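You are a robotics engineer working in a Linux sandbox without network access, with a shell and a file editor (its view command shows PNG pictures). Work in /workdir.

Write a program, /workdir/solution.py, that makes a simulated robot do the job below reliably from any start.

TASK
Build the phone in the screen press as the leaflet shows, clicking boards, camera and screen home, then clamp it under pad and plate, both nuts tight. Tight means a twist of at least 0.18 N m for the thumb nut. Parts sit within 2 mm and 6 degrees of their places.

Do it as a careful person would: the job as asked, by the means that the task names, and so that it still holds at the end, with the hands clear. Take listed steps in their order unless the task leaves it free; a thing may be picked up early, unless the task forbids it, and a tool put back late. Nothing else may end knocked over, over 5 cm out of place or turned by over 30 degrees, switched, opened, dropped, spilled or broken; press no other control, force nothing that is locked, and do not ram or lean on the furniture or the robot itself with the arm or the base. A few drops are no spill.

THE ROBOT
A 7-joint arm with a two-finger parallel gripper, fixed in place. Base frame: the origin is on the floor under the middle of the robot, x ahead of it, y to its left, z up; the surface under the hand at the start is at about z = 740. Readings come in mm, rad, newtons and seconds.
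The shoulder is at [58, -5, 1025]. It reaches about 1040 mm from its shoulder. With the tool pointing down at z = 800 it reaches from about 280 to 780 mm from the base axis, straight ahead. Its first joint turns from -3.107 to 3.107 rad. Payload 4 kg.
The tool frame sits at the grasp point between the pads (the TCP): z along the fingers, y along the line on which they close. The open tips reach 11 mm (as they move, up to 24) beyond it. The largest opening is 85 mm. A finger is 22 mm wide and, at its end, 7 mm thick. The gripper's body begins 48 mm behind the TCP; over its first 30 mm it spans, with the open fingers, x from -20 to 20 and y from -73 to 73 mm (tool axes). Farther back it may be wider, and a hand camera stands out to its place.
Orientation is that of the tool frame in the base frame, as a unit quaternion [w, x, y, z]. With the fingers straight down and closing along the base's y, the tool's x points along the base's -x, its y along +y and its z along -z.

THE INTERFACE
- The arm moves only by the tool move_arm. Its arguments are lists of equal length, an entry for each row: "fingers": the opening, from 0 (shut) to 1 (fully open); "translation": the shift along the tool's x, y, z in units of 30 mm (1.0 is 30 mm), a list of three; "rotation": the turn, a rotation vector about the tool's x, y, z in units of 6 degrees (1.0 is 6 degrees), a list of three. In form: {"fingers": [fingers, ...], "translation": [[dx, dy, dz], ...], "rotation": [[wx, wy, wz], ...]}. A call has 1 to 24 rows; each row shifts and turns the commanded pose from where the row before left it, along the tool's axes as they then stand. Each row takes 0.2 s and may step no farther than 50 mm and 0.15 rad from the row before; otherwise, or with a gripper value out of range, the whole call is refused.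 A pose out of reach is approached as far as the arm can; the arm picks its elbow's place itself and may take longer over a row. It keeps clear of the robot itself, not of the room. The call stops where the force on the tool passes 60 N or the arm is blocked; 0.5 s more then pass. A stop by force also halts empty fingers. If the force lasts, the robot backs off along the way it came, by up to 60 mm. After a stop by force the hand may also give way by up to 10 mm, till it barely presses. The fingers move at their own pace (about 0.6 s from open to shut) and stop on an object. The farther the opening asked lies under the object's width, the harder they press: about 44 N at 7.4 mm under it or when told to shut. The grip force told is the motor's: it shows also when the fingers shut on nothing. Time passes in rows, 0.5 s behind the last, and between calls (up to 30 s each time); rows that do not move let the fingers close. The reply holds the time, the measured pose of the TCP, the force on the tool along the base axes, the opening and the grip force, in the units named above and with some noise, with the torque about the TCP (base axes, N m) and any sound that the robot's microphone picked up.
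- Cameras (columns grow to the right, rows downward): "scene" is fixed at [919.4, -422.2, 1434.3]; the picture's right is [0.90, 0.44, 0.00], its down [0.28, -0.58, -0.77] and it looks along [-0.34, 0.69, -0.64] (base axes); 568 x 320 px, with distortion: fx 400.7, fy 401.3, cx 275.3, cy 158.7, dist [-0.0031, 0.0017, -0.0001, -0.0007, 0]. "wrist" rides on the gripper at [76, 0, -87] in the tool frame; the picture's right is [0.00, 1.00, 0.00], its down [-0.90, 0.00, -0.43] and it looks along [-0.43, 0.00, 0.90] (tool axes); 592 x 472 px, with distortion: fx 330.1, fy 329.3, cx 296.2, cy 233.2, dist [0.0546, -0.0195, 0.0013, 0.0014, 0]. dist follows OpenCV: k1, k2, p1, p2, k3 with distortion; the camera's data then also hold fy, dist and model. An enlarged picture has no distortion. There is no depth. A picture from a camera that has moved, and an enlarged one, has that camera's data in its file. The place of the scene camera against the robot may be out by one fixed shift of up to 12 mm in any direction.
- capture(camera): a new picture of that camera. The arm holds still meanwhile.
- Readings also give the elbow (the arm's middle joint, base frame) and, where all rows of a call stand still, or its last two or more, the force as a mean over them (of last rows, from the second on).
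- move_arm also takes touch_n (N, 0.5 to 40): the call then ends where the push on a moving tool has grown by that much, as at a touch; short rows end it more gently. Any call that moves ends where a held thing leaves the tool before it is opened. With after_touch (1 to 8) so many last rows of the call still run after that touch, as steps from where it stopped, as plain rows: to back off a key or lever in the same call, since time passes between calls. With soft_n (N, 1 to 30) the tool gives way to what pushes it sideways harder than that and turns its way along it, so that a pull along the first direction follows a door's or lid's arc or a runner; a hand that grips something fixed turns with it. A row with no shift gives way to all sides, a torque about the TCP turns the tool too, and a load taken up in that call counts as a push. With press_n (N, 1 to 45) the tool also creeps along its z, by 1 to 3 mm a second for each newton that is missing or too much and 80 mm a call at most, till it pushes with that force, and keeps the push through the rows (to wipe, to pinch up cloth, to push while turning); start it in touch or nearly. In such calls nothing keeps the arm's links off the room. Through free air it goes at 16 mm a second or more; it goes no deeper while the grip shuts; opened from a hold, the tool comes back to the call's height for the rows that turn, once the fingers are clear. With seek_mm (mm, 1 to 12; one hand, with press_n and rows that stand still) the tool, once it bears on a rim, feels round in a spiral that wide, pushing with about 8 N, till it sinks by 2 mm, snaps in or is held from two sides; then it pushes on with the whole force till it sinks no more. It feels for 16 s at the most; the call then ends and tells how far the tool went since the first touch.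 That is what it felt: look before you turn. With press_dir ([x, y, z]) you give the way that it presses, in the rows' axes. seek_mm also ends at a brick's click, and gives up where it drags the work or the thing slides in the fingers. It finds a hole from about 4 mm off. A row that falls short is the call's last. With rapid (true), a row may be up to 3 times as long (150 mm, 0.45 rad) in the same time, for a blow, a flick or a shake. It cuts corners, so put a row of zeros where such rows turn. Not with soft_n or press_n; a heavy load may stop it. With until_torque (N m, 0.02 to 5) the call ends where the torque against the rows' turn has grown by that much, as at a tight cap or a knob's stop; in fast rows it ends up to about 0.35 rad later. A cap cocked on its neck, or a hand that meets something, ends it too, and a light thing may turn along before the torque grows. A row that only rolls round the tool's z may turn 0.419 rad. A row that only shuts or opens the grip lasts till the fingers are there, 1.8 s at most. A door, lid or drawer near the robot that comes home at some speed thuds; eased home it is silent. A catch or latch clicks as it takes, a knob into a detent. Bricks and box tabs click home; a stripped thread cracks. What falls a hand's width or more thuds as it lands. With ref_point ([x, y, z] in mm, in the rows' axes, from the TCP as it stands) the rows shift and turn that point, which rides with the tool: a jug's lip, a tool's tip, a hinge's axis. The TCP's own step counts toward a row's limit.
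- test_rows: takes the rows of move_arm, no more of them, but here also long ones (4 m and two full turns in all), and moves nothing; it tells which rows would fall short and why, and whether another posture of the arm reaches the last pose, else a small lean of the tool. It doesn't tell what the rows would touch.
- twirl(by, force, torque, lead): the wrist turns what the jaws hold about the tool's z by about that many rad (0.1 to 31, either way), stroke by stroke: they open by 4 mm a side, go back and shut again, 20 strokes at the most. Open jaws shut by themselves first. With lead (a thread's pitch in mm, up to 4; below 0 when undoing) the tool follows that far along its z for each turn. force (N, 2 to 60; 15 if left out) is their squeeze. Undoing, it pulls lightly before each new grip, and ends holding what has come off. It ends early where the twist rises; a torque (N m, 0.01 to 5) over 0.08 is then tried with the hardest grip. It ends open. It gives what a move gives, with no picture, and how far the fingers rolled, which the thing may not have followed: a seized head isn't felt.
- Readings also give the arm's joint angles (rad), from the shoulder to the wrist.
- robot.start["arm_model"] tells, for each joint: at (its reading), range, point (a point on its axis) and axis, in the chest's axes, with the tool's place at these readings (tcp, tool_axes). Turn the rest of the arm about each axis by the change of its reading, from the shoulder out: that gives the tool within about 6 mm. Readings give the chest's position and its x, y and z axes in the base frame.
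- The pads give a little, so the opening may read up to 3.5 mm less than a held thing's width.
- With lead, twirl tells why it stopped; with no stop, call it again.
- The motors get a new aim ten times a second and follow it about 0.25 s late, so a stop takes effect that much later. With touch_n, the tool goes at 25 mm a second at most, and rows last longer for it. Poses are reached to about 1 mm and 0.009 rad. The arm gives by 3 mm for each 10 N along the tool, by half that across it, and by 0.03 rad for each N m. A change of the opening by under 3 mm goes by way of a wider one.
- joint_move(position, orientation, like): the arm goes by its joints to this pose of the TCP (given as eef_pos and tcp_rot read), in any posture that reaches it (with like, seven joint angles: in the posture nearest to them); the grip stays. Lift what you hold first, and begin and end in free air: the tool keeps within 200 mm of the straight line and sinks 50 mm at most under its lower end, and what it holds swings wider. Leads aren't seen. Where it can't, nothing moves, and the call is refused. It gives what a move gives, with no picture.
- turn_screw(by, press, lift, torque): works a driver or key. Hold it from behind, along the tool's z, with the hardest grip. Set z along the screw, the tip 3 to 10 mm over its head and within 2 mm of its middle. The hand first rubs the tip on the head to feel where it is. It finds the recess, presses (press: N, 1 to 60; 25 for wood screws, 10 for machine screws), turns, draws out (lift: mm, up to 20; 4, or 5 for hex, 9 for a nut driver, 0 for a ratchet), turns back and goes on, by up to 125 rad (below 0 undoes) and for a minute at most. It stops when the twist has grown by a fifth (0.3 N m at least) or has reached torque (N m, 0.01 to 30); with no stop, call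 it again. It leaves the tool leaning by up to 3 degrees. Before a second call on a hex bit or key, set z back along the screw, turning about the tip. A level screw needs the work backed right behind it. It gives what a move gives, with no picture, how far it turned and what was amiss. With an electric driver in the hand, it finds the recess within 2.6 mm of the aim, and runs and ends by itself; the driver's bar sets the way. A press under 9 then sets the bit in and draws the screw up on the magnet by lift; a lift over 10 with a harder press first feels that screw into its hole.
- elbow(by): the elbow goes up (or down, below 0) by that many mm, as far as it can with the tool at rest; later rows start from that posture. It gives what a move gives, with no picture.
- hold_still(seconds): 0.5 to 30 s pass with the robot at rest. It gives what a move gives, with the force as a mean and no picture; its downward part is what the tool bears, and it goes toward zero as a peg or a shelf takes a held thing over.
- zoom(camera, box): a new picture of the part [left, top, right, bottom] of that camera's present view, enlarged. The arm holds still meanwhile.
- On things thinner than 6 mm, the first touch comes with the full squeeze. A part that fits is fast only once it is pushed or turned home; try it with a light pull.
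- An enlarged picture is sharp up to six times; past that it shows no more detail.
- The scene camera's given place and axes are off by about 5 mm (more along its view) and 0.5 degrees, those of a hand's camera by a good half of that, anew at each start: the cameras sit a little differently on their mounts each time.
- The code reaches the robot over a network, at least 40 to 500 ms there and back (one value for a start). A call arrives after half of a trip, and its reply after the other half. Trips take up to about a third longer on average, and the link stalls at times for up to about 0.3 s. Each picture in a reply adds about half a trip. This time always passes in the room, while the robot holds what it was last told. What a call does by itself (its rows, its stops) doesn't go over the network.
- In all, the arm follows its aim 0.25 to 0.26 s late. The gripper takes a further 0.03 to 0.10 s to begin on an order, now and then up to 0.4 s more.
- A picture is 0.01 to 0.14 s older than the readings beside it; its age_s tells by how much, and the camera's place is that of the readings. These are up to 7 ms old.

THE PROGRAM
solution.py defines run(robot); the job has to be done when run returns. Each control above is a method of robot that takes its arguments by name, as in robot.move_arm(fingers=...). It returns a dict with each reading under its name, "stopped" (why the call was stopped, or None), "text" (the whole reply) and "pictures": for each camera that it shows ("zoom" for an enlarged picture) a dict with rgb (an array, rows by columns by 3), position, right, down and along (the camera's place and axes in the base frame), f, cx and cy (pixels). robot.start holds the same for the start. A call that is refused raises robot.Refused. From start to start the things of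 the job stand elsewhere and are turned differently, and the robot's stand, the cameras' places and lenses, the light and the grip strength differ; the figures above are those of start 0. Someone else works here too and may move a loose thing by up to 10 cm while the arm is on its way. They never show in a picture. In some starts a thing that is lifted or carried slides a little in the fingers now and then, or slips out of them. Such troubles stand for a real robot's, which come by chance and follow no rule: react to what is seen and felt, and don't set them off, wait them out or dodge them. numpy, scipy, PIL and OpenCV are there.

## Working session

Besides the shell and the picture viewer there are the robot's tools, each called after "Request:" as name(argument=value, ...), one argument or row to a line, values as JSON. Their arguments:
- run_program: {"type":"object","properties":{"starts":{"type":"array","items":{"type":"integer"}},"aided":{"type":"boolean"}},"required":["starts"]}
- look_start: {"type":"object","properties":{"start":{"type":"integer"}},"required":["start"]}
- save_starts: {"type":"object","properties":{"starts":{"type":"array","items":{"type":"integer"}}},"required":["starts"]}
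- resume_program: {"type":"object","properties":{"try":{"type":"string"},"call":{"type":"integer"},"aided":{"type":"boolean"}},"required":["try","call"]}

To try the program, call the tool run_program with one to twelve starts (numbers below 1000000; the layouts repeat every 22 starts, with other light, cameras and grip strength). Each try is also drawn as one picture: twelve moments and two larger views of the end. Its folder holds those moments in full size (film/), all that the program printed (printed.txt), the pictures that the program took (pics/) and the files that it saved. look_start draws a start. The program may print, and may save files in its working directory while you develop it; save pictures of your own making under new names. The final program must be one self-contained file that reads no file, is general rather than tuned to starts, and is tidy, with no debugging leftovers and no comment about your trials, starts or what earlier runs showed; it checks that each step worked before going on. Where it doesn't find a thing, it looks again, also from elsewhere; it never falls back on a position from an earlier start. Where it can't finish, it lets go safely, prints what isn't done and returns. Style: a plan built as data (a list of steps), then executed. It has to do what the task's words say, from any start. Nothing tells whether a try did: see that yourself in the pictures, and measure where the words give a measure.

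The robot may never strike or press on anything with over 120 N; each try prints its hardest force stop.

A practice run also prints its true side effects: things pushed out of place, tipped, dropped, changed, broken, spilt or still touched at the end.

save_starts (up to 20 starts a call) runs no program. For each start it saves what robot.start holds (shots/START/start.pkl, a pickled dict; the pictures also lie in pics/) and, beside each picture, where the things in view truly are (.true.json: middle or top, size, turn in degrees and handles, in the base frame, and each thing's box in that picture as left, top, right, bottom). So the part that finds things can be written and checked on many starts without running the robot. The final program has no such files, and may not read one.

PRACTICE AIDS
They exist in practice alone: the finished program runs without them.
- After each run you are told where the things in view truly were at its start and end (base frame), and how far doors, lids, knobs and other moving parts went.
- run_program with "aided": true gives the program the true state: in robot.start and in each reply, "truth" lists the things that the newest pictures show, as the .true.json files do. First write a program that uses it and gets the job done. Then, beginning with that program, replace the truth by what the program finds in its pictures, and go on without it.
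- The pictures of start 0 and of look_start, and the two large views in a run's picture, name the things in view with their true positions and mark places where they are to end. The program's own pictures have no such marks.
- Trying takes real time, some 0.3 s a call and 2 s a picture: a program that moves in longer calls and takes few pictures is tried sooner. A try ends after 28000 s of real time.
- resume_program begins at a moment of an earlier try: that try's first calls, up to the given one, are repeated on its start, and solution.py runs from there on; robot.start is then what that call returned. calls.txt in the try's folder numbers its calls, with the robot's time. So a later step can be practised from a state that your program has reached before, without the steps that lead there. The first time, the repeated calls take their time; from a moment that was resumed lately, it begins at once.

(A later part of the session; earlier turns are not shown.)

```bash
cd /workdir && cat runs/018_start4/printed.txt | cut -c1-170
```

```text
== get bearings t=0 calls=0 pics=0
press [574.26 341.45 743.06] yaw -45.5 tilt 1.4 q 0.68 gains [1.03 0.99 0.99]
leaflet [-94.52 258.48 133.9 ] yaw 5.5 tilt 59.5 (np.float64(216.85046156818356), 161.0)
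touch [766.04 766.14]
press [575.75 342.03 746.09] yaw -45.0 tilt 0.0 q 0.73 mount [-0.09  1.95  1.88] [-0.01  0.15 -0.33]
board [ -0.06 -40.62  -6.  ] yaw -0.0 tilt 0.0 q 0.76
  look battery q 0.89 err [ 0.  -1.1 -0.2] yaw 1 tilt 12/12
       level q 0.34 dz -2.23 tilt 11.99 err [ 1.5 -0.7 -2.4] yaw -2 tilt 0/12
  look main board q 0.81 err [-0.1 -1.  -0.1] yaw 0 tilt 0/0
       level q 0.77 dz -0.33 tilt 0.3 err [-0.2 -1.1 -0.4] yaw 0 tilt 0/0
  look housing q 0.82 err [-0.7 -0.3 -0. ] yaw -0 tilt 0/0
       level q 0.79 dz -0.25 tilt 0.23 err [-0.7 -0.3 -0.3] yaw -0 tilt 0/0
  look screen q 0.67 err [ 0.1 -0.7  0. ] yaw 0 tilt 1/0
       level q 0.59 dz 0.45 tilt 1.07 err [ 0.4 -0.4  0.5] yaw 0 tilt 0/0
  look plate q 0.89 err [-0.2 -0.7  0.1] yaw 0 tilt 1/0
       level q 0.87 dz -0.05 tilt 0.68 err [-0.2 -0.7  0.1] yaw 0 tilt 0/0
  look charging board q 0.64 err [-0.2 -0.3 -0. ] yaw 0 tilt 1/0
       level q 0.63 dz -0.4 tilt 1.39 err [-0.3 -0.3 -0.4] yaw 0 tilt 0/0
  look camera q 0.87 err [-0.2 -0.7  0. ] yaw -0 tilt 2/0
       level q 0.8 dz -0.41 tilt 1.82 err [-0.3 -0.8 -0.4] yaw -0 tilt 0/0
  look card reader q 0.87 err [-0.8 -0.9  0.1] yaw -0 tilt 2/0
       level q 0.77 dz -0.52 tilt 1.83 err [-0.8 -1.1 -0.4] yaw 0 tilt 0/0
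  look motor q 0.86 err [-0.8 -0.5 -0.5] yaw -0 tilt 3/0
       level q 0.83 dz 0.06 tilt 2.83 err [-0.7 -0.5 -0.4] yaw 0 tilt 0/0
  look speaker q 0.91 err [ 0.1 -1.1  0.2] yaw 0 tilt 0/0
       level q 0.79 dz -0.6 tilt 0.31 err [-0.1 -1.1 -0.4] yaw 0 tilt 0/0
  look pad q 0.93 err [-0.2 -1.  -0.7] yaw 0 tilt 0/0
       level q 0.66 dz 0.82 tilt 0.42 err [-0.2 -1.   0.1] yaw 0 tilt 0/0
  look nut 1 q 0.61 err [-0.9 -0.9  0.4] yaw 0 tilt 2/0
       level q 0.61 dz -0.3 tilt 2.2 err [-0.6 -0.8  0.1] yaw 0 tilt 0/0
  look nut 2 q 0.66 err [-0.5 -1.2 -0.6] yaw 0 tilt 46/48
== seat (housing) t=142 calls=97 pics=40
  look housing q 0.73 err [-0.6 -0.4 -0.2] yaw 0 tilt 0/0
       level q 0.73 dz -0.04 tilt 0.22 err [-0.6 -0.5 -0.3] yaw 0 tilt 0/0
  pick housing q 0.83 moved [-0.12  0.16  0.  ] skew 0.0 slant 0.0 cost 0.0
   closed 60.0 19.9 [0.67 0.   0.53] [-0.26 -0.38  1.42]
   gauge q 0.79 [0.18 0.66 0.01 0.03 0.02 0.15] err [-0.  -0.6  0.4] yaw 0 tilt 0/0
   base press q 0.8 [ 0.24  0.37 -0.06] lack 0
   down [-0.29  0.    0.09] slack 1.0 [ 0.  -0.1 -0.8]
   touch [-0.88  0.11 -0.07] [-0.99 -0.66  3.02] 0
   push [-0.72  0.15 -0.17] [-0.59 -0.28  8.02] 0
  review press q 0.76 [ 0.2   0.09  0.   -0.    0.   -0.01]
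   check housing q 0.8 [0.25 0.6  0.03]
== seat (main board) t=200 calls=139 pics=47
  look main board q 0.78 err [-0.1 -1.3 -0.3] yaw 0 tilt 0/0
       level q 0.77 dz -0.08 tilt 0.09 err [-0.1 -1.3 -0.4] yaw 0 tilt 0/0
  pick main board q 0.7 moved [-0.17  0.07  0.  ] skew 0.0 slant 0.0 cost 0.0
   closed 35.7 22.1 [ 0.93  0.   -0.28] [0.19 0.02 0.04]
   gauge q 0.74 [-0.31  0.27 -0.02 -0.3  -0.96  0.01] err [-0.1 -1.5  0. ] yaw -0 tilt 1/0
   base housing q 0.74 [ 0.09  0.17 -0.05] lack 1.25
   down [-0.17  0.25  1.64] slack 1.85 [-0.5  1.   0.5]
    ! 175 heard: snap | stopped in row 1: the force on the tool changed by as much as was asked; the commanded pose now lies on the row's line, as far along as the tool g
   touch [-0.27 -0.2   0.35] [0.63 0.5  3.48] 1
   push [-0.34 -0.04  0.25] [-1.29 -0.43  9.11] 1
  review press q 0.71 [-0.11  0.04  0.    0.    0.   -0.02]
   check housing q 0.79 [ 0.16  0.68 -0.02]
   check main board q 0.63 [ 0.14 -0.13  0.06]
== seat (card reader) t=257 calls=187 pics=54
  look card reader q 0.86 err [-0.9 -1.   0.1] yaw -0 tilt 2/0
       level q 0.75 dz -0.47 tilt 1.86 err [-1.  -1.2 -0.4] yaw -0 tilt 0/0
  pick card reader q 0.86 moved [ 0.09  0.01 -0.  ] skew 0.0 slant 0.0 cost 1.87
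   closed 16.9 20.1 [-1.06  0.    0.14] [-0.19  0.    0.04]
   gauge q 0.85 [-0.02  0.46  0.   -0.03  0.49  0.03] err [-0.5 -1.1 -0.3] yaw 0 tilt 1/0
   base housing q 0.73 [0.08 0.3  0.06] lack 1.25
   down [-0.11 -0.07  1.04] slack 1.85 [-0.1  0.4  1.2]
   touch [-0.64 -0.06  0.13] [-0.32 -0.01  4.07] 1
   push [-0.7  -0.34  0.23] [-0.07  0.31  7.71] 1
  review press q 0.76 [ 0.12 -0.15  0.    0.    0.    0.06]
   check housing q 0.81 [-0.6   0.17 -0.07]
   check card reader q 0.66 [0.06 0.47 0.06]
== seat (camera) t=305 calls=225 pics=61
  look camera q 0.92 err [-0.1 -0.7 -0.1] yaw -0 tilt 1/0
       level q 0.88 dz -0.26 tilt 1.3 err [-0.2 -0.8 -0.4] yaw 0 tilt 0/0
  pick camera q 0.86 moved [ 0.26 -0.    0.  ] skew 0.0 slant 0.0 cost 0.0
   closed 16.6 20.8 [-0.25  0.    0.13] [ 0.    0.09 -0.24]
   gauge q 0.72 [-0.57  0.13 -0.01  0.05  0.1  -1.75] err [-1.3 -1.  -0.6] yaw 2 tilt 0/0
   base housing q 0.58 [-0.17  0.27  0.06] lack 2.95
   down [0.7  0.56 3.22] slack 3.55 [ 0.2 -0.3  0.3]
    ! 253 heard: snap | stopped in row 1: the force on the tool changed by as much as was asked; the commanded pose now lies on the row's line, as far along as the tool g
   touch [ 0.84 -0.19  0.04] [0.76 0.86 3.61] 2
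   push [ 0.84 -0.19 -0.06] [-0.48 -0.33  8.98] 2
  review press q 0.8 [-0.11  0.16  0.   -0.   -0.   -0.  ]
   check housing q 0.85 [ 0.11  0.06 -0.03]
   check camera q 0.77 [-0.    0.1  -1.36]
== seat (charging board) t=353 calls=264 pics=68
  look charging board q 0.66 err [-0.4 -1.5 -0.5] yaw -0 tilt 1/0
       level q 0.64 dz 0.08 tilt 1.27 err [-0.4 -1.5 -0.4] yaw 0 tilt 0/0
  pick charging board q 0.71 moved [0.25 0.04 0.  ] skew 0.0 slant 0.0 cost 0.0
   closed 19.6 20.2 [0.43 0.   0.4 ] [-0.05  0.14 -0.21]
   gauge q 0.81 [-0.23  0.7   0.   -0.46  0.59  0.64] err [-0.6 -0.5  0.6] yaw -1 tilt 1/1
   base housing q 0.86 [-0.01 -0.2   0.02] lack 1.25
   down [-0.38  0.19  0.69] slack 1.85 [ 0.4 -0.8  1.4]
    ! 299 heard: snap | stopped in row 1: the force on the tool changed by as much as was asked; the commanded pose now lies on the row's line, as far along as the tool g
   touch [-0.01  0.74  0.04] [0.36 0.05 2.9 ] 3
   push [-0.08  0.8  -0.16] [ 0.28 -0.29  8.27] 3
  review press q 0.72 [-0.13 -0.    0.   -0.    0.   -0.02]
   check housing q 0.83 [-0.3   0.15  0.16]
   check charging board q 0.7 [0.1  0.04 0.43]
== seat (motor) t=406 calls=311 pics=75
  look motor q 0.86 err [-0.7 -0.4 -0.1] yaw -0 tilt 1/0
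       level q 0.79 dz -0.34 tilt 1.46 err [-0.8 -0.4 -0.4] yaw 0 tilt 0/0
  pick motor q 0.8 moved [-0.05 -0.32 -0.  ] skew 0.0 slant 0.0 cost 2.1
   closed 19.6 20.5 [ 0.29 -0.    0.28] [-0.12 -0.01  0.18]
   gauge q 0.69 [-0.46  0.27 -0.   -0.02  0.54 -0.44] err [-0.6 -1.6 -0.7] yaw -1 tilt 1/3
   base housing q 0.6 [0.47 0.2  0.11] lack 1.25
   down [-0.18 -0.91  0.83] slack 1.85 [ 1.  -0.7 -0.3]
   touch [-0.41 -0.16  0.14] [-0.69 -0.2   3.12] 3
   push [-0.2  -0.07  0.04] [-0.46 -0.3   8.62] 3
  review press q 0.75 [ 0.22  0.    0.   -0.    0.    0.02]
   check housing q 0.8 [0.12 0.15 0.17]
   check motor q 0.75 [0.22 0.4  0.04]
== seat (speaker) t=460 calls=358 pics=82
  look speaker q 0.9 err [ 0.1 -1.  -0.2] yaw 0 tilt 0/0
       level q 0.9 dz -0.16 tilt 0.28 err [ 0.  -1.  -0.4] yaw 0 tilt 0/0
  pick speaker q 0.8 moved [-0.07 -0.27  0.  ] skew 0.0 slant 0.0 cost 1.59
   closed 18.9 20.2 [-0.43  0.    0.2 ] [-0.11 -0.12 -0.08]
   gauge q 0.68 [-0.34 -0.02 -0.    0.01 -0.35  0.03] err [-0.9 -1.2 -0.5] yaw -0 tilt 0/0
   base housing q 0.91 [-0.08 -0.21 -0.05] lack 1.25
   down [-0.29  0.1   0.93] slack 1.85 [ 0.5 -0.2  0.8]
   touch [ 0.4  -0.13 -0.06] [0.8  0.58 3.55] 3
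   push [ 0.42 -0.17 -0.16] [-0.01 -1.62  8.29] 3
  review press q 0.79 [-0.01 -0.07  0.   -0.    0.   -0.03]
   check housing q 0.9 [0.2  0.19 0.29]
   check speaker q 0.85 [-0.28 -0.45  0.12]
== seat (battery) t=511 calls=401 pics=89
  look battery q 0.91 err [-0.5 -0.6 -0.1] yaw 1 tilt 12/12
  aside battery to [-154.   88.    6.] yaw -0.0 tilt 0.0
  pick battery q 0.8 moved [0.42 0.47 0.  ] skew 0.0 slant 12.07 cost 0.0
   closed 54.7 19.6 [ 0.01 -0.    0.09] [0.06 0.01 0.37]
  look battery q 0.93 err [-0.3 -0.9  0.1] yaw 0 tilt 1/0
       level q 0.63 dz -0.54 tilt 0.71 err [-0.6 -0.9 -0.4] yaw -0 tilt 0/0
  aside battery to [-154.   88.    6.] yaw -0.0 tilt 0.0
  pick battery q 0.77 moved [-0.2  0.2 -0. ] skew 0.0 slant 0.71 cost 0.0
   closed 54.7 20.4 [-0.77  0.   -0.1 ] [-0.1  -0.19  0.27]
  look battery q 0.89 err [-0.4 -0.6 -0.3] yaw 0 tilt 0/0
       level q 0.83 dz -0.15 tilt 0.39 err [-0.4 -0.7 -0.4] yaw 0 tilt 0/0
  pick battery q 0.95 moved [ 0.31  0.28 -0.  ] skew 0.0 slant 0.0 cost 0.0
   closed 54.8 20.5 [ 0.11 -0.    0.08] [ 0.02  0.05 -0.13]
   gauge q 0.81 [-0.12  1.04 -0.05 -0.14  0.02 -0.09] err [-0.8 -1.  -0.4] yaw 0 tilt 0/0
   base housing q 0.48 [-0.23  0.11 -0.03] lack 1.25
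   down [-0.27 -0.25  1.05] slack 1.85 [-1.2 -0.8 -0.3]
   touch [-0.69 -0.16  0.03] [-1.25 -0.64  2.9 ] 3
   push [-0.69 -0.05  0.03] [-0.54 -0.36  7.76] 3
  review press q 0.83 [-0.21 -0.03  0.   -0.    0.    0.01]
   check housing q 0.59 [0.09 0.38 0.18]
   check battery q 0.67 [-0.32 -0.34  0.18]
== seat (screen) t=618 calls=477 pics=102
  look screen q 0.57 err [-0.9 -0.7  0.1] yaw -0 tilt 1/0
       level q 0.49 dz 0.37 tilt 0.91 err [-0.6 -0.4  0.5] yaw -0 tilt 0/0
  pick screen q 0.52 moved [-0.41 -0.23 -0.  ] skew 0.0 slant 0.0 cost 0.0
   closed 59.7 19.7 [ 0.63 -0.    0.03] [0.21 0.11 0.27]
   gauge q 0.6 [-0.12  1.01  0.03 -0.46  0.01 -0.37] err [-0.3 -0.1 -0.4] yaw -0 tilt 1/1
   base housing q 0.0 [ 0.  0. -0.] lack 0
    ! 493 heard: snap | stopped in row 1: the force on the tool changed by as much as was asked; the commanded pose now lies on the row's line, as far along as the tool g
   down [-0.12 -0.14  0.27] slack 1.5 [-0.2  0.1  0. ]
   touch [ 0.25 -0.55 -0.06] [1.11 0.03 3.68] 4
   push [ 0.15 -0.55 -0.26] [-0.24 -0.31  8.1 ] 4
   touch [ 1.71 -0.12 -0.25] [-1.09 -0.64  3.3 ] 4
   push [ 1.74 -0.16 -0.35] [-0.13  0.23  7.84] 4
  review press q 0.74 [ 0.23  0.14  0.    0.   -0.   -0.01]
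   check screen q 0.47 [ 0.16 -0.24 -0.2 ]
== seat (pad) t=675 calls=520 pics=109
  look pad q 0.87 err [-0.  -0.9 -0.5] yaw 0 tilt 1/0
       level q 0.67 dz 0.58 tilt 0.52 err [-0.1 -1.   0.1] yaw 0 tilt 0/0
  aside pad to [186.  68.   6.] yaw 180.0 tilt 0.0
  pick pad q 0.92 moved [-0.07  0.28 -0.  ] skew 0.0 slant 24.62 cost 2.5
   closed 52.1 19.4 [-0.73 -0.    0.54] [ 0.1  -0.53  0.85]
  look pad q 0.88 err [-0.7 -0.8 -0.5] yaw -0 tilt 0/0
       level q 0.74 dz 0.6 tilt 0.09 err [-0.5 -0.8  0.1] yaw -0 tilt 0/0
  pick pad q 0.84 moved [-0.32  0.28 -0.  ] skew 0.0 slant 0.0 cost 0.0
   closed 52.1 19.6 [-0.01 -0.    0.23] [ 0.17 -0.2   0.04]
   gauge q 0.86 [ 0.54  1.14  0.   -0.05 -0.57 -0.13] err [-0.5 -1.   0.2] yaw 0 tilt 1/0
   base press q 0.86 [-0.51  0.11 -0.03] lack 0
   down [ 0.24 -1.04  0.2 ] slack 1.5 [ 0.8  0.2 -0.1]
  review press q 0.72 [ 0.14 -0.13  0.   -0.    0.    0.02]
   check pad q 0.82 [ 0.34  1.89 -0.31]
  look pad q 0.75 err [-0.1 -0.5  0.7] yaw -0 tilt 4/0
       level q 0.82 dz -0.48 tilt 3.94 err [-0.4 -1.2  0.2] yaw -0 tilt 0/0
seat (pad): the pad is not in its place
== seat (pad) t=751 calls=578 pics=121
  look pad q 0.78 err [-0.  -0.6  0.7] yaw -0 tilt 4/0
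       level q 0.85 dz -0.53 tilt 4.16 err [-0.5 -1.1  0.2] yaw -0 tilt 0/0
  pick pad q 0.84 moved [ 0.47 -0.54  0.  ] skew 0.0 slant 0.0 cost 0.0
   closed 52.0 19.5 [-0.54  0.   -0.37] [-0.01 -0.27  0.03]
   gauge q 0.83 [-0.07  0.78 -0.05  0.1  -0.74  0.17] err [ 0.5 -1.2 -0.2] yaw -0 tilt 1/0
   base press q 0.85 [-0.28  0.42 -0.08] lack 0
   down [-0.09  0.03  0.34] slack 1.5 [-0.6 -0.4  1.3]
  review press q 0.82 [-0.27  0.31  0.   -0.    0.   -0.01]
   check pad q 0.78 [-0.37 -0.1   0.18]
== seat (plate) t=794 calls=617 pics=128
  look plate q 0.88 err [-0.1 -0.7 -0.2] yaw 0 tilt 1/0
       level q 0.84 dz 0.27 tilt 0.68 err [-0.1 -0.7  0.1] yaw 0 tilt 0/0
  pick plate q 0.78 moved [ 0.14  0.01 -0.  ] skew 0.0 slant 0.0 cost 0.0
   closed 47.8 22.2 [ 0.76 -0.   -0.18] [-0.26  0.24  0.1 ]
   gauge q 0.87 [ 0.48  0.52 -0.02  0.42 -0.44  0.03] err [-0.2 -0.3 -0.5] yaw -0 tilt 1/0
   base press q 0.75 [ 0.07  0.07 -0.08] lack 0
   down [0.07 0.27 0.53] slack 1.5 [-0.4  0.   0.3]
  review press q 0.79 [ 0.04 -0.07  0.   -0.   -0.   -0.01]
   check plate q 0.64 [-0.17 -0.04 -0.08]
== run down (nut 1) t=830 calls=645 pics=135
  look nut 1 q 0.65 err [-1.1 -1.1  0.1] yaw 0 tilt 3/0
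       level q 0.64 dz -0.03 tilt 2.79 err [-0.8 -1.   0.1] yaw 0 tilt 0/0
  pick nut 1 q 0.76 moved [ 0.02 -0.1   0.  ] skew 0.0 slant 0.0 cost 0.0
   closed 26.5 19.3 [0.39 0.   0.87] [-0.04  0.38  0.25]
   gauge q 0.75 [-0.02  0.56 -0.02 -0.06 -0.65 -0.02] err [-0.7 -0.8  0.6] yaw 0 tilt 1/0
   base press q 0.65 [-0.07 -0.28  0.02] lack 0
   down [ 0.22 -0.38 -0.57] slack 0.8 [1.2 0.  0.9]
   twirl 12.57 0.08 fingers rolled: 12.566 | strokes: 6 ['fingers rolled']
   nut on stud q 0.6 [-81.72  -0.19   4.12] 0.69 err [-0.  -1.   0.3] yaw 0 tilt 1/0
   twirl 22.11 0.08 fingers rolled: 15.882 | strokes: 6 ['fingers rolled']
   twirl 6.23 0.08 fingers rolled: 6.231 | strokes: 3 ['fingers rolled']
   nut on stud q 0.6 [-82.18  -0.33   0.59] 1.13 err [-0.4 -0.7  0.8] yaw 0 tilt 1/0
== run down (nut 2) t=1050 calls=704 pics=144
  look nut 2 q 0.68 err [-0.8 -1.1 -0.4] yaw 0 tilt 48/50
  aside nut 2 to [158.94  32.73  11.93] yaw 146.5 tilt 47.8
  pick nut 2 q 0.57 moved [-0.21  0.03  0.  ] skew 0.0 slant 15.0 cost -0.5
   closed 26.6 40.7 [ 0.14 -0.    0.46] [2.83 0.95 1.46]
  look nut 2 q 0.7 err [-0.3 -0.8  0.2] yaw 0 tilt 50/50
  aside nut 2 to [154.72  31.58   6.84] yaw 150.0 tilt 6.0
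  pick nut 2 q 0.84 moved [-0.36  0.02  0.  ] skew 0.0 slant 13.74 cost 1.46
   closed 24.6 15.8 [-0.38  0.   -0.31] [-0.04 -0.37  0.04]
  look nut 2 q 0.63 err [-0.4 -0.9  0.2] yaw 0 tilt 3/0
       level q 0.61 dz -0.11 tilt 3.5 err [ 0.  -0.7  0.1] yaw 0 tilt 0/0
  pick nut 2 q 0.77 moved [0.2  0.02 0.  ] skew 0.0 slant 0.0 cost 0.0
   closed 24.8 16.0 [0.07 0.   0.57] [-0.01  0.07 -0.08]
   gauge q 0.73 [-0.18 -0.14 -0.02 -0.03 -1.16  0.02] err [-0.2 -0.7 -0.7] yaw 0 tilt 1/0
   base press q 0.64 [-0.17 -0.05 -0.06] lack 0
   down [-0.33  0.27 -0.67] slack 0.8 [ 0.5 -0.4  0.2]
   twirl 12.57 0.08 fingers rolled: 12.566 | strokes: 5 ['fingers rolled']
   nut on stud q 0.63 [81.9  -0.28  4.38] 0.32 err [-0.4 -0.7  0.6] yaw 0 tilt 0/0
   twirl 23.77 0.08 fingers rolled: 16.057 | strokes: 6 ['fingers rolled']
   twirl 7.72 0.08 fingers rolled: 7.714 | strokes: 4 ['fingers rolled']
   nut on stud q 0.61 [82.27 -0.34  0.29] 0.81 err [-0.2 -1.   0.5] yaw 0 tilt 1/0
== tighten t=1349 calls=820 pics=159
   twirl 12 0.08 fingers rolled: 3.526 | strokes: 4 | stopped: it has come off its thread and is still held ['fingers rolled']
   twirl 12 0.08 fingers rolled: 0.489 | strokes: 2 | stopped: the twist at the wrist rose to the torque asked for ['fingers rolled']
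   twirl 12 0.16 fingers rolled: 0.471 | strokes: 2 | stopped: the twist at the wrist rose to the torque asked for ['fingers rolled']
   twirl 12 0.16 fingers rolled: 0.035 | strokes: 2 | stopped: the twist at the wrist rose to the torque asked for ['fingers rolled']
   twirl 12 0.25 fingers rolled: 0.192 | strokes: 2 | stopped: it has come off its thread and is still held ['fingers rolled']
   twirl 12 0.25 fingers rolled: 0.384 | strokes: 2 | stopped: the twist at the wrist rose to the torque asked for ['fingers rolled']
   twirl 12 0.25 fingers rolled: 0.367 | strokes: 2 | stopped: the twist at the wrist rose to the torque asked for ['fingers rolled']
   twirl 12 0.25 fingers rolled: 2.286 | strokes: 3 | stopped: the twist at the wrist rose to the torque asked for ['fingers rolled']
   twirl 12 0.25 fingers rolled: 0.768 | strokes: 2 | stopped: the twist at the wrist rose to the torque asked for ['fingers rolled']
   twirl 12 0.25 fingers rolled: 0.035 | strokes: 2 | stopped: the twist at the wrist rose to the torque asked for ['fingers rolled']
   twirl 12 0.25 fingers rolled: 0.192 | strokes: 2 | stopped: the twist at the wrist rose to the torque asked for ['fingers rolled']
   twirl 12 0.25 fingers rolled: 0.192 | strokes: 2 | stopped: the twist at the wrist rose to the torque asked for ['fingers rolled']
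  review press q 0.77 [-0.2  -0.42  0.   -0.    0.   -0.05]
   nut on stud q 0.6 [-81.64   0.34   0.17] 0.71 err [ 0.3 -1.   0.4] yaw 0 tilt 1/0
   nut on stud q 0.61 [82.23 -0.26 -0.33] 0.64 err [-0.4 -1.4 -0.1] yaw 0 tilt 1/0
The phone is built and clamped.
t=1706 calls=1003 pics=165
```

View /workdir/runs/018_start2/film.png

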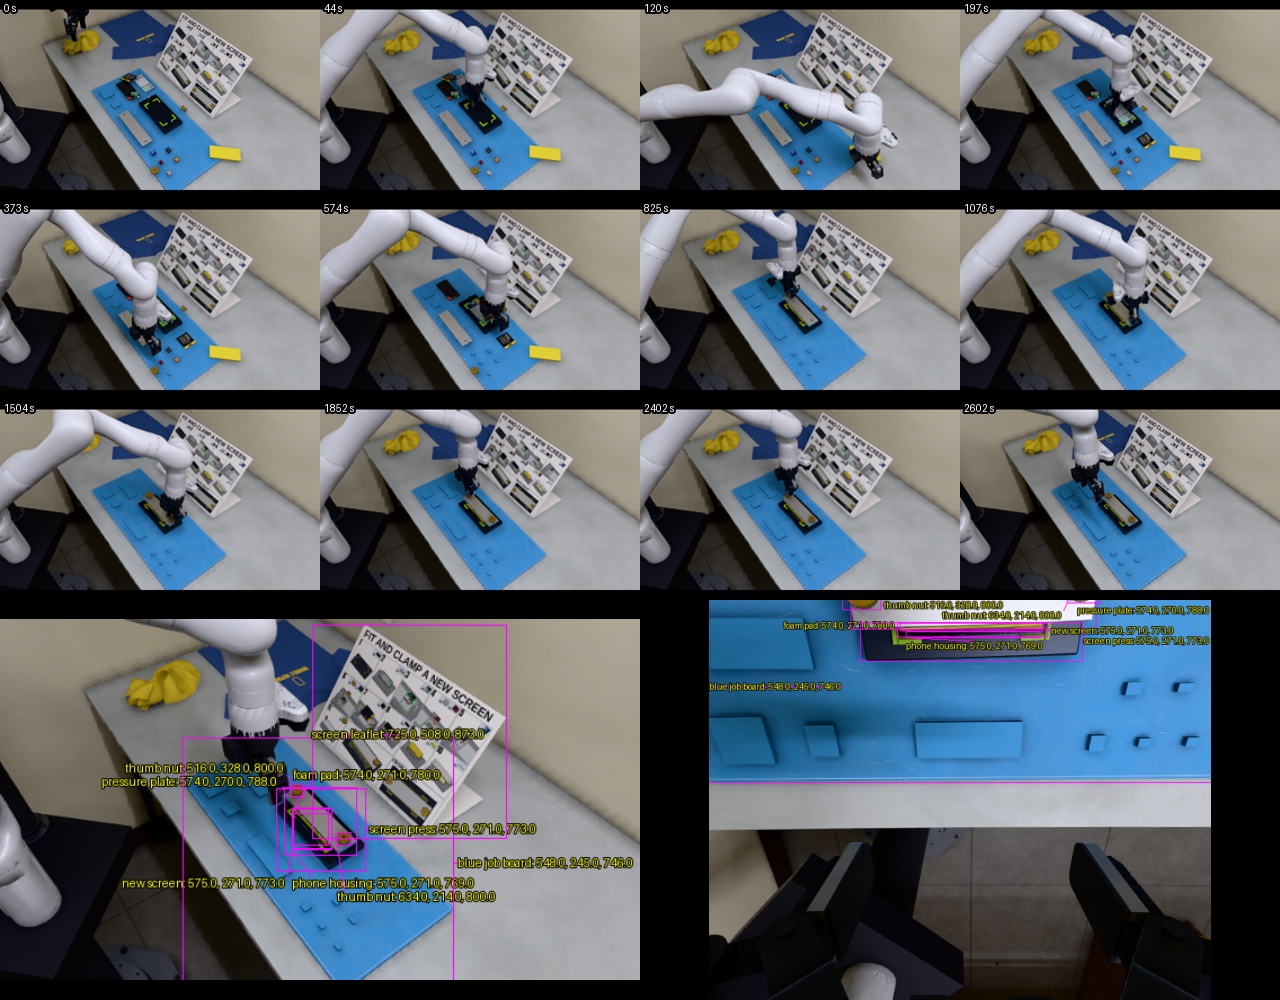

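```bash
cd /workdir && grep -n -E "^==|^seat|^run|^tighten|aside|drag|twirl|nut on|!|comb|ring|rub" runs/018_start2/printed.txt | sed "s/\['fingers rolled'\]//; s/stopped in row 1: the force on the tool changed.*//; s/stopped: the twist at the wrist rose to the torque asked for/TORQUE/; s/stopped: it has come off its thread and is still held/OFF/" | cut -c1-150
```

```text
1:== get bearings t=0 calls=0 pics=0
33:== seat (housing) t=132 calls=105 pics=44
38:  aside battery to [170.  48.   6.] yaw -0.0 tilt 0.0
54:== seat (main board) t=216 calls=172 pics=58
62:    ! 206 heard: snap | 
68:== seat (card reader) t=267 calls=218 pics=65
71:  aside card reader to [262. -56.   6.] yaw 180.0 tilt 0.0
76:  aside card reader to [262. -56.   6.] yaw -0.0 tilt 0.0
91:== seat (camera) t=371 calls=316 pics=78
99:   ring [ 0.78 -0.38  3.78] [0.5 1.4 3. ]
100:   ring [1.31 0.05 3.59] [1.3 0.2 4.2]
101:    ! 354 heard: snap | 
107:== seat (charging board) t=425 calls=365 pics=85
115:    ! 406 heard: snap | 
121:== seat (motor) t=476 calls=418 pics=92
134:== seat (speaker) t=525 calls=465 pics=99
147:== seat (battery) t=571 calls=513 pics=106
160:== seat (screen) t=623 calls=561 pics=113
167:    ! 580 heard: snap | 
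175:== seat (pad) t=676 calls=606 pics=120
185:== seat (plate) t=716 calls=644 pics=127
195:== run down (nut 1) t=750 calls=676 pics=134
203:   twirl 12.57 0.08 fingers rolled: 12.566 | strokes: 5 
204:   nut on stud q 0.56 [-81.91  -0.14   3.82] 1.22 err [-0.3 -0.2  0. ] yaw 0 tilt 1/0
205:   twirl 20.25 0.08 fingers rolled: 16.057 | strokes: 6 
206:   twirl 4.19 0.08 fingers rolled: 4.189 | strokes: 3 
207:   nut on stud q 0.55 [-81.73  -0.4    0.4 ] 1.79 err [-0.4 -0.4 -0.4] yaw 0 tilt 2/0
208:== run down (nut 2) t=954 calls=740 pics=143
210:  aside nut 2 to [154.42  59.28   6.84] yaw 120.0 tilt 6.0
220:   twirl 12.57 0.08 fingers rolled: 12.566 | strokes: 5 
221:   nut on stud q 0.65 [81.84  0.46  4.16] 1.28 err [-0.3  0.3  0.3] yaw 0 tilt 1/0
222:   twirl 22.34 0.08 fingers rolled: 16.232 | strokes: 6 
223:   twirl 6.11 0.08 fingers rolled: 6.109 | strokes: 3 
224:   nut on stud q 0.63 [81.56  0.44  0.6 ] 0.78 err [-1.5 -0.5  0.8] yaw 0 tilt 1/0
225:== tighten t=1227 calls=870 pics=155
226:   twirl 12 0.08 heard: pop | fingers rolled: 5.201 | strokes: 3 | OFF 
227:   twirl 12 0.08 heard: snap | fingers rolled: 0.192 | strokes: 1 | OFF 
228:    ! 915 heard: pop
229:   twirl 12 0.16 fingers rolled: 0.192 | strokes: 1 | OFF 
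230:   twirl 12 0.16 fingers rolled: 0.192 | strokes: 1 | OFF 
231:   twirl 12 0.25 fingers rolled: 0.192 | strokes: 1 | OFF 
232:   twirl 12 0.25 fingers rolled: 0.192 | strokes: 1 | OFF 
233:   twirl 12 0.25 fingers rolled: 0.192 | strokes: 1 | OFF 
234:   twirl 12 0.25 fingers rolled: 0.192 | strokes: 1 | OFF 
235:   twirl 12 0.25 fingers rolled: 0.192 | strokes: 1 | OFF 
236:   twirl 12 0.25 fingers rolled: 0.017 | strokes: 1 | OFF 
237:   twirl 12 0.25 fingers rolled: 0.192 | strokes: 1 | OFF 
238:   twirl 12 0.25 fingers rolled: 0.017 | strokes: 1 | OFF 
239:tighten: the nuts do not come tight
240:== tighten t=1482 calls=1091 pics=155
241:   twirl 12 0.08 fingers rolled: 0.017 | strokes: 1 | OFF 
242:   twirl 12 0.08 fingers rolled: 0.192 | strokes: 1 | OFF 
243:   twirl 12 0.16 fingers rolled: 0.192 | strokes: 1 | OFF 
244:   twirl 12 0.16 fingers rolled: 0.192 | strokes: 1 | OFF 
245:   twirl 12 0.25 fingers rolled: 0.192 | strokes: 1 | OFF 
246:   twirl 12 0.25 fingers rolled: 0.192 | strokes: 1 | OFF 
247:   twirl 12 0.25 fingers rolled: 0.192 | strokes: 1 | OFF 
248:   twirl 12 0.25 heard: snap | fingers rolled: 0.192 | strokes: 1 | OFF 
249:    ! 1248 heard: pop
250:   twirl 12 0.25 fingers rolled: 0.017 | strokes: 1 | OFF 
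251:   twirl 12 0.25 fingers rolled: 0.192 | strokes: 1 | OFF 
252:   twirl 12 0.25 heard: snap | fingers rolled: 0.192 | strokes: 1 | OFF 
253:    ! 1301 heard: pop
254:   twirl 12 0.25 fingers rolled: 0.192 | strokes: 1 | OFF 
255:tighten: the nuts do not come tight
256:== tighten t=1729 calls=1322 pics=155
257:   twirl 12 0.08 fingers rolled: 0.192 | strokes: 1 | OFF 
258:   twirl 12 0.08 fingers rolled: 0.192 | strokes: 1 | OFF 
259:   twirl 12 0.16 fingers rolled: 0.192 | strokes: 1 | OFF 
260:   twirl 12 0.16 fingers rolled: 0.192 | strokes: 1 | OFF 
261:   twirl 12 0.25 fingers rolled: 0.192 | strokes: 1 | OFF 
262:   twirl 12 0.25 fingers rolled: 0.192 | strokes: 1 | OFF 
263:   twirl 12 0.25 fingers rolled: 0.192 | strokes: 1 | OFF 
264:   twirl 12 0.25 fingers rolled: 0.192 | strokes: 1 | OFF 
265:   twirl 12 0.25 fingers rolled: 0.035 | strokes: 1 | OFF 
266:   twirl 12 0.25 fingers rolled: 0.192 | strokes: 1 | OFF 
267:   twirl 12 0.25 fingers rolled: 0.192 | strokes: 1 | OFF 
268:   twirl 12 0.25 heard: snap | fingers rolled: 0.192 | strokes: 1 | OFF 
269:    ! 1475 heard: pop
270:tighten: the nuts do not come tight
271:== tighten t=1915 calls=1476 pics=155
272:   twirl 12 0.08 fingers rolled: 0.192 | strokes: 1 | OFF 
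273:   twirl 12 0.08 fingers rolled: 0.192 | strokes: 1 | OFF 
274:   twirl 12 0.16 fingers rolled: 0.192 | strokes: 1 | OFF 
275:   twirl 12 0.16 fingers rolled: 0.192 | strokes: 1 | OFF 
276:   twirl 12 0.25 fingers rolled: 0.192 | strokes: 1 | OFF 
277:   twirl 12 0.25 fingers rolled: 0.192 | strokes: 1 | OFF 
278:   twirl 12 0.25 fingers rolled: 0.192 | strokes: 1 | OFF 
279:   twirl 12 0.25 heard: snap | fingers rolled: 0.192 | strokes: 1 | OFF 
280:    ! 1625 heard: pop
281:   twirl 12 0.25 fingers rolled: 0.192 | strokes: 1 | OFF 
282:   twirl 12 0.25 heard: snap | fingers rolled: 0.192 | strokes: 1 | OFF 
283:    ! 1680 heard: pop
284:   twirl 12 0.25 fingers rolled: 0.017 | strokes: 1 | OFF 
285:   twirl 12 0.25 fingers rolled: 0.192 | strokes: 1 | OFF 
286:tighten: the nuts do not come tight
287:== tighten t=2158 calls=1705 pics=155
288:   twirl 12 0.08 fingers rolled: 0.017 | strokes: 2 | OFF 
289:   twirl 12 0.08 fingers rolled: 0.192 | strokes: 1 | OFF 
290:   twirl 12 0.16 fingers rolled: 0.192 | strokes: 1 | OFF 
291:   twirl 12 0.16 fingers rolled: 0.192 | strokes: 1 | OFF 
292:   twirl 12 0.25 fingers rolled: 0.017 | strokes: 1 | OFF 
293:   twirl 12 0.25 fingers rolled: 0.192 | strokes: 1 | OFF 
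294:   twirl 12 0.25 fingers rolled: 0.367 | strokes: 1 | OFF 
295:   twirl 12 0.25 fingers rolled: 0.017 | strokes: 1 | OFF 
296:   twirl 12 0.25 fingers rolled: 0.192 | strokes: 1 | OFF 
297:   twirl 12 0.25 fingers rolled: 0.035 | strokes: 1 | OFF 
298:   twirl 12 0.25 heard: snap | fingers rolled: 0.192 | strokes: 1 | OFF 
299:    ! 1871 heard: pop
300:   twirl 12 0.25 fingers rolled: 0.192 | strokes: 1 | OFF 
301:tighten: the nuts do not come tight
302:== tighten t=2366 calls=1878 pics=155
303:   twirl 12 0.08 fingers rolled: 0.017 | strokes: 2 | OFF 
304:   twirl 12 0.08 fingers rolled: 0.017 | strokes: 1 | OFF 
305:   twirl 12 0.16 fingers rolled: 0.192 | strokes: 1 | OFF 
306:   twirl 12 0.16 fingers rolled: 0.017 | strokes: 1 | OFF 
307:   twirl 12 0.25 fingers rolled: 0.192 | strokes: 1 | OFF 
308:   twirl 12 0.25 fingers rolled: 0.192 | strokes: 1 | OFF 
309:   twirl 12 0.25 fingers rolled: 0.192 | strokes: 1 | OFF 
310:   twirl 12 0.25 fingers rolled: 0.192 | strokes: 1 | OFF 
311:   twirl 12 0.25 fingers rolled: 0.192 | strokes: 1 | OFF 
312:   twirl 12 0.25 fingers rolled: 0.017 | strokes: 1 | OFF 
313:   twirl 12 0.25 fingers rolled: 0.175 | strokes: 1 | OFF 
314:   twirl 12 0.25 fingers rolled: 0.192 | strokes: 1 | OFF 
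315:tighten: the nuts do not come tight
```

```bash
cd /workdir && ls runs/018_start2 && grep -n twirl runs/018_start2/calls.txt | sed -n 1,30p | cut -c1-250; sed -n 1,3p runs/018_start2/calls.txt | cut -c1-300
```

```text
calls.txt
film
film.png
pics
printed.txt
solution.py
703:703 825.2 s twirl
731:731 916.5 s twirl
734:734 946.7 s twirl
816:816 1076.5 s twirl
835:835 1160.2 s twirl
863:863 1214.8 s twirl
894:894 1269.7 s twirl
914:914 1292.6 s twirl
933:933 1312.8 s twirl
959:959 1338.3 s twirl
973:973 1354.3 s twirl
994:994 1376.1 s twirl
1007:1007 1391.5 s twirl
1019:1019 1406.0 s twirl
1036:1036 1424.3 s twirl
1059:1059 1446.9 s twirl
1072:1072 1462.2 s twirl
1089:1089 1480.0 s twirl
1097:1097 1490.3 s twirl
1114:1114 1508.7 s twirl
1141:1141 1536.7 s twirl
1162:1162 1558.6 s twirl
1180:1180 1577.7 s twirl
1205:1205 1602.3 s twirl
1230:1230 1627.6 s twirl
1247:1247 1646.2 s twirl
1267:1267 1667.7 s twirl
1275:1275 1680.5 s twirl
1300:1300 1705.0 s twirl
1320:1320 1727.1 s twirl
1 1.2 s move_arm
2 1.2 s capture
3 3.5 s move_arm
```

```bash
cd /workdir && sed -n 1,100p runs/018_start2/printed.txt | cut -c1-130; sed -n 695,705p runs/018_start2/calls.txt; sed -n 728,735p runs/018_start2/calls.txt;  sed -n 890,896p runs/018_start2/calls.txt; ls runs/018_start2/film
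```

```text
== get bearings t=0 calls=0 pics=0
press [569.8 269.3 747.8] yaw -44.8 tilt 1.0 q 0.49 gains [1.   1.01 1.  ]
leaflet [-70.56 292.67 134.6 ] yaw 0.4 tilt 60.1 (np.float64(227.87424845459805), 161.0)
touch [766.14 766.04]
press [575.49 271.9  746.09] yaw -45.0 tilt 0.0 q 0.73 mount [-4.2   0.41  0.41] [-0.05 -0.23  0.09]
board [ -0.3  -40.54  -6.  ] yaw -0.0 tilt 0.0 q 0.75
  look battery q 0.72 err [-0.3 -0.3  1. ] yaw 1 tilt 13/11
  look main board q 0.7 err [-1.  -0.6  0.1] yaw -0 tilt 2/0
       level q 0.3 dz -4.47 tilt 2.2 err [-1.5 -0.  -4.4] yaw -0 tilt 0/0
  look housing q 0.79 err [-1.3 -0.3 -0.4] yaw -0 tilt 1/0
       level q 0.75 dz 0.19 tilt 0.66 err [-1.3 -0.3 -0.3] yaw -0 tilt 0/0
  look screen q 0.15 err [149.6 -40.6   1.1] yaw -10 tilt 13/0
  look screen q 0.07 err [-30.2  84.8  -2.2] yaw 36 tilt 7/0
  look screen q 0.71 err [-1.1 -0.8 -2.3] yaw -1 tilt 3/0
       level q 0.72 dz 2.74 tilt 3.19 err [0.1 0.2 0.5] yaw -0 tilt 0/0
  look plate q 0.88 err [-0.3  0.1  0. ] yaw 0 tilt 1/0
       level q 0.85 dz 0.07 tilt 0.76 err [-0.3  0.1  0.1] yaw -0 tilt 0/0
  look charging board q 0.61 err [-0.7 -0.4  0.5] yaw 0 tilt 1/0
       level q 0.52 dz -0.87 tilt 1.35 err [-1.1 -0.4 -0.4] yaw -0 tilt 0/0
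  look camera q 0.89 err [-0.4  0.6  0.3] yaw -0 tilt 2/0
       level q 0.72 dz -0.76 tilt 1.83 err [-0.7  0.4 -0.4] yaw 0 tilt 0/0
  look card reader q 0.86 err [-1.1  0.   0.6] yaw -1 tilt 2/0
       level q 0.65 dz -1.0 tilt 1.96 err [-1.1 -0.4 -0.4] yaw -0 tilt 0/0
  look motor q 0.79 err [-1.  -0.   0.3] yaw -0 tilt 3/0
       level q 0.7 dz -0.67 tilt 2.68 err [-1.1 -0.2 -0.4] yaw -0 tilt 0/0
  look speaker q 0.9 err [-0.3  0.1  0.2] yaw -0 tilt 1/0
       level q 0.76 dz -0.64 tilt 0.5 err [-0.5  0.1 -0.4] yaw 0 tilt 0/0
  look pad q 0.9 err [-0.7  0.2 -0.2] yaw 1 tilt 0/0
       level q 0.83 dz 0.33 tilt 0.26 err [-0.8  0.2  0.1] yaw 1 tilt 0/0
  look nut 1 q 0.55 err [-1.5 -0.3  0. ] yaw 0 tilt 6/0
       level q 0.54 dz 0.02 tilt 5.64 err [-0.7  0.1  0.1] yaw 0 tilt 0/0
  look nut 2 q 0.6 err [-0.7  0.5 -0.2] yaw 0 tilt 46/49
== seat (housing) t=132 calls=105 pics=44
  look housing q 0.8 err [-1.1 -0.4 -0.3] yaw -0 tilt 0/0
       level q 0.79 dz 0.08 tilt 0.34 err [-1.  -0.3 -0.3] yaw -0 tilt 0/0
  look battery q 0.78 err [-0.3 -0.7  0.6] yaw 0 tilt 12/11
       level q 0.41 dz 1.76 tilt 11.89 err [ 0.4 -1.3  2.4] yaw -2 tilt 0/11
  aside battery to [170.  48.   6.] yaw -0.0 tilt 0.0
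  pick battery q 0.87 moved [-0.43  0.44 -0.  ] skew 0.0 slant 11.89 cost 0.0
   closed 55.3 18.5 [-0.02 -0.   -0.68] [ 0.07  0.36 -0.06]
  look battery q 0.93 err [-1.1 -0.1 -0.2] yaw 0 tilt 1/0
       level q 0.83 dz -0.17 tilt 0.52 err [-1.1 -0.2 -0.4] yaw 0 tilt 0/0
  look housing q 0.83 err [-1.2 -0.   0.1] yaw -0 tilt 0/0
       level q 0.79 dz -0.31 tilt 0.18 err [-1.3 -0.1 -0.3] yaw -0 tilt 0/0
  pick housing q 0.76 moved [ 0.2 -0.3  0. ] skew 0.0 slant 0.0 cost 0.0
   closed 60.0 18.0 [ 0.02 -0.    0.33] [-0.16 -0.15  0.4 ]
   gauge q 0.7 [ 0.3   0.56 -0.13  0.12 -0.3  -0.07] err [-0.6  0.5 -0. ] yaw 0 tilt 0/0
   base press q 0.82 [ 0.17  0.31 -0.08] lack 0
   down [-0.32  0.52 -0.07] slack 1.0 [ 0.5 -0.4  1.4]
   touch [-0.71  0.78 -0.16] [-0.94 -0.45  3.33] 0
   push [-0.57  0.76 -0.26] [-0.92 -0.43  7.68] 0
  review press q 0.72 [ 0.    0.08  0.   -0.   -0.   -0.05]
   check housing q 0.75 [0.7  0.25 0.04]
== seat (main board) t=216 calls=172 pics=58
  look main board q 0.72 err [-1.2 -0.5 -0.1] yaw -0 tilt 2/0
       level q 0.67 dz 0.44 tilt 2.16 err [-1.2 -0.3  0.4] yaw 0 tilt 0/0
  pick main board q 0.65 moved [ 0.22 -0.3   0.  ] skew 0.0 slant 0.0 cost 0.0
   closed 35.3 18.4 [-0.63 -0.   -0.08] [ 0.18 -0.1   0.13]
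   gauge q 0.69 [-0.54 -0.3  -0.03 -0.4  -1.   -0.22] err [-0.5 -0.7  0.8] yaw -0 tilt 1/0
   base housing q 0.71 [-0.1   0.3  -0.01] lack 1.25
   down [ 0.15 -0.17  1.62] slack 1.85 [-0.2  0.3  1.5]
    ! 206 heard: snap | stopped in row 1: the force on the tool changed by as much as was asked; the commanded pose now lies on th
   touch [ 0.59 -0.07  0.25] [1.12 0.04 5.12] 1
   push [0.49 0.13 0.15] [ 0.09 -1.26  8.59] 1
  review press q 0.65 [-0.01  0.13  0.    0.    0.    0.1 ]
   check housing q 0.73 [-0.29  0.33 -0.09]
   check main board q 0.61 [ 0.26 -0.27 -0.1 ]
== seat (card reader) t=267 calls=218 pics=65
  look card reader q 0.85 err [-1.1  0.   0.6] yaw -1 tilt 2/0
       level q 0.62 dz -1.03 tilt 2.07 err [-1.1 -0.5 -0.4] yaw -0 tilt 0/0
  aside card reader to [262. -56.   6.] yaw 180.0 tilt 0.0
  pick card reader q 0.8 moved [ 0.11 -0.03  0.  ] skew 0.0 slant 2.07 cost 0.0
   closed 14.1 20.0 [-0.15 -0.    0.23] [ 0.1  -0.11  0.11]
  look card reader q 0.85 err [-0.6 -0.4  0.5] yaw -1 tilt 2/0
       level q 0.6 dz -0.95 tilt 2.17 err [-0.5 -0.8 -0.4] yaw -0 tilt 0/0
  aside card reader to [262. -56.   6.] yaw -0.0 tilt 0.0
  pick card reader q 0.83 moved [-0.38  0.35 -0.  ] skew 0.0 slant 2.17 cost 0.0
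   closed 13.9 20.5 [-0.51 -0.   -0.3 ] [-0.06  0.24  0.11]
  look card reader q 0.86 err [-0.9 -0.2 -0. ] yaw -1 tilt 2/0
       level q 0.78 dz -0.37 tilt 1.97 err [-0.9 -0.4 -0.4] yaw -0 tilt 0/0
  pick card reader q 0.85 moved [-0.08  0.11 -0.  ] skew 0.0 slant 0.0 cost 1.87
   closed 16.7 18.3 [-0.13 -0.   -0.47] [-0.16 -0.02 -0.28]
   gauge q 0.87 [-0.55 -0.22 -0.   -0.02  0.39  0.4 ] err [-1.5 -0.5 -0.5] yaw -0 tilt 0/0
   base housing q 0.73 [0.1  0.06 0.05] lack 1.25
   down [0.52 0.36 1.55] slack 1.85 [-0.2 -0.3  1.4]
   touch [-0.36 -0.5   0.25] [1.02 0.57 3.28] 1
   push [-0.36 -0.5   0.15] [-0.16 -0.32  7.65] 1
  review press q 0.69 [ 0.08 -0.16  0.   -0.    0.   -0.05]
   check housing q 0.66 [-0.2   1.03  0.01]
   check card reader q 0.63 [ 0.48 -0.11  0.28]
== seat (camera) t=371 calls=316 pics=78
  look camera q 0.93 err [-0.3  0.1  0.2] yaw -0 tilt 2/0
       level q 0.8 dz -0.58 tilt 1.58 err [-0.5 -0.1 -0.4] yaw 0 tilt 0/0
  pick camera q 0.89 moved [-0.29  0.51  0.  ] skew 0.0 slant 0.0 cost 0.0
   closed 16.9 18.6 [ 0.4   0.   -0.47] [-0.07 -0.21 -0.06]
   gauge q 0.51 [-2.92 -0.52 -0.01 -0.12 -0.48  3.23] err [-1.1 -1.1 -1.7] yaw -2 tilt 0/8
   base housing q 0.52 [-0.05  0.01 -0.  ] lack 2.95
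   down [-0.19  0.08  3.79] slack 3.55 [-0.6 -0.2  0.6]
   ring [ 0.78 -0.38  3.78] [0.5 1.4 3. ]
   ring [1.31 0.05 3.59] [1.3 0.2 4.2]
695 769.2 s move_arm
696 770.0 s move_arm
697 773.6 s move_arm
698 773.7 s zoom
699 773.9 s zoom
700 774.7 s move_arm
701 775.5 s move_arm
702 776.6 s move_arm
703 825.2 s twirl
704 826.1 s move_arm
705 827.8 s move_arm
728 851.7 s move_arm
729 852.5 s move_arm
730 853.2 s move_arm
731 916.5 s twirl
732 917.3 s move_arm
733 918.1 s move_arm
734 946.7 s twirl
735 947.8 s move_arm
890 1246.5 s move_arm
891 1247.3 s move_arm
892 1248.1 s move_arm
893 1248.9 s move_arm
894 1269.7 s twirl
895 1271.0 s move_arm
896 1272.3 s move_arm
00_0s.png
01_44s.png
02_120s.png
03_197s.png
04_373s.png
05_574s.png
06_825s.png
07_1076s.png
08_1504s.png
09_1852s.png
10_2402s.png
11_2602s.png
```

```bash
cd /workdir && grep -E "^==|^seat|^run|^tighten|aside|drag|!|comb|ring|rub|down|check|mount|board \[" runs/018_start0/printed.txt | sed "s/\['fingers rolled'\]//; s/stopped in row 1: the force on the tool changed.*//" | cut -c1-150
```

```text
== get bearings t=0 calls=0 pics=0
press [646.77 271.9  746.04] yaw -45.0 tilt 0.0 q 0.73 mount [-0.04  1.04 -1.65] [-0.04 -0.14 -0.44]
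board [ -0.22 -40.34  -6.  ] yaw -0.1 tilt 0.0 q 0.72
== seat (housing) t=170 calls=96 pics=40
   down [0.05 0.11 2.63] slack 1.0 [-0.3 -0.2  0.1]
   ring [ 0.08  0.3  -0.07] [ 0.3  0.2 -0.6]
   check housing q 0.79 [ 0.59  0.06 -0.04]
== seat (main board) t=258 calls=151 pics=47
  aside main board to [-166.   76.    6.] yaw -90.0 tilt 0.0
   down [0.14 0.2  1.51] slack 1.85 [-0.7  0.4  0.3]
    ! 197 heard: snap | 
   check housing q 0.83 [ 0.13 -0.06 -0.04]
   check main board q 0.65 [ 0.16 -0.08  0.22]
== seat (card reader) t=352 calls=209 pics=57
   down [-0.4  -0.33  1.76] slack 1.85 [-1.   0.2  0.8]
   check housing q 0.85 [ 0.72 -0.02 -0.01]
   check card reader q 0.76 [ 0.35  0.13 -0.2 ]
== seat (camera) t=417 calls=254 pics=64
   down [-0.16 -0.18  4.11] slack 3.55 [0.3 0.  0.9]
   ring [0.16 0.34 4.11] [1.7 0.8 1.8]
   ring [0.11 0.49 4.01] [-0.1 -1.2  2.5]
    ! 290 heard: snap | 
   check housing q 0.87 [ 0.03 -0.4  -0.13]
   check camera q 0.82 [0.07 0.1  0.42]
== seat (charging board) t=493 calls=301 pics=71
   down [0.12 0.07 1.02] slack 1.85 [ 0.1 -0.5  1.1]
    ! 325 heard: snap | 
   check housing q 0.87 [-0.2   0.12 -0.44]
   check charging board q 0.76 [ 0.09 -0.03  0.32]
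== seat (motor) t=547 calls=337 pics=78
   down [ 0.61 -0.12  1.42] slack 1.85 [0.5 0.4 0.6]
   check housing q 0.77 [-0.07  0.3  -0.18]
   check motor q 0.81 [0.33 0.08 0.36]
== seat (speaker) t=625 calls=392 pics=85
   down [-0.08  0.2   1.07] slack 1.85 [-0.1 -0.6  0.6]
   check housing q 0.92 [-0.01 -0.29  0.17]
   check speaker q 0.78 [-0.16  0.64 -0.04]
== seat (battery) t=689 calls=436 pics=92
  aside battery to [-258.   88.    6.] yaw 180.0 tilt 0.0
   down [-0.04  0.04  1.35] slack 1.85 [-0.1 -0.4  1.1]
   check housing q 0.67 [-0.02 -0.27  0.14]
   check battery q 0.63 [-0.09 -0.4  -0.05]
== seat (screen) t=785 calls=493 pics=102
    ! 525 heard: snap | 
   down [-0.25  0.67  0.24] slack 1.5 [ 0.  -0.1  1.3]
   check screen q 0.58 [ 0.8   0.32 -0.16]
== seat (pad) t=874 calls=551 pics=109
  aside pad to [-186.   92.    6.] yaw 180.0 tilt 0.0
   down [-0.17 -0.67 -0.51] slack 1.5 [-0.3  0.   1. ]
   check pad q 0.77 [0.71 0.69 0.  ]
== seat (plate) t=964 calls=607 pics=119
   down [-0.35  0.05  1.83] slack 1.5 [-0.3  0.7 -1.8]
   ring [ 0.18 -0.06  0.71] [ 0.1  0.  -1.4]
   check plate q 0.64 [ 0.22 -0.94  0.23]
== run down (nut 1) t=1014 calls=638 pics=126
   down [-0.21 -0.31 -0.48] slack 0.8 [ 0.  -0.8 -0.2]
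== run down (nut 2) t=1252 calls=698 pics=135
  aside nut 2 to [ 277.28 -111.58    6.84] yaw -30.0 tilt 6.0
   down [ 0.01 -0.31 -0.39] slack 0.8 [ 1.3 -0.6  0.3]
== tighten t=1507 calls=753 pics=147
```

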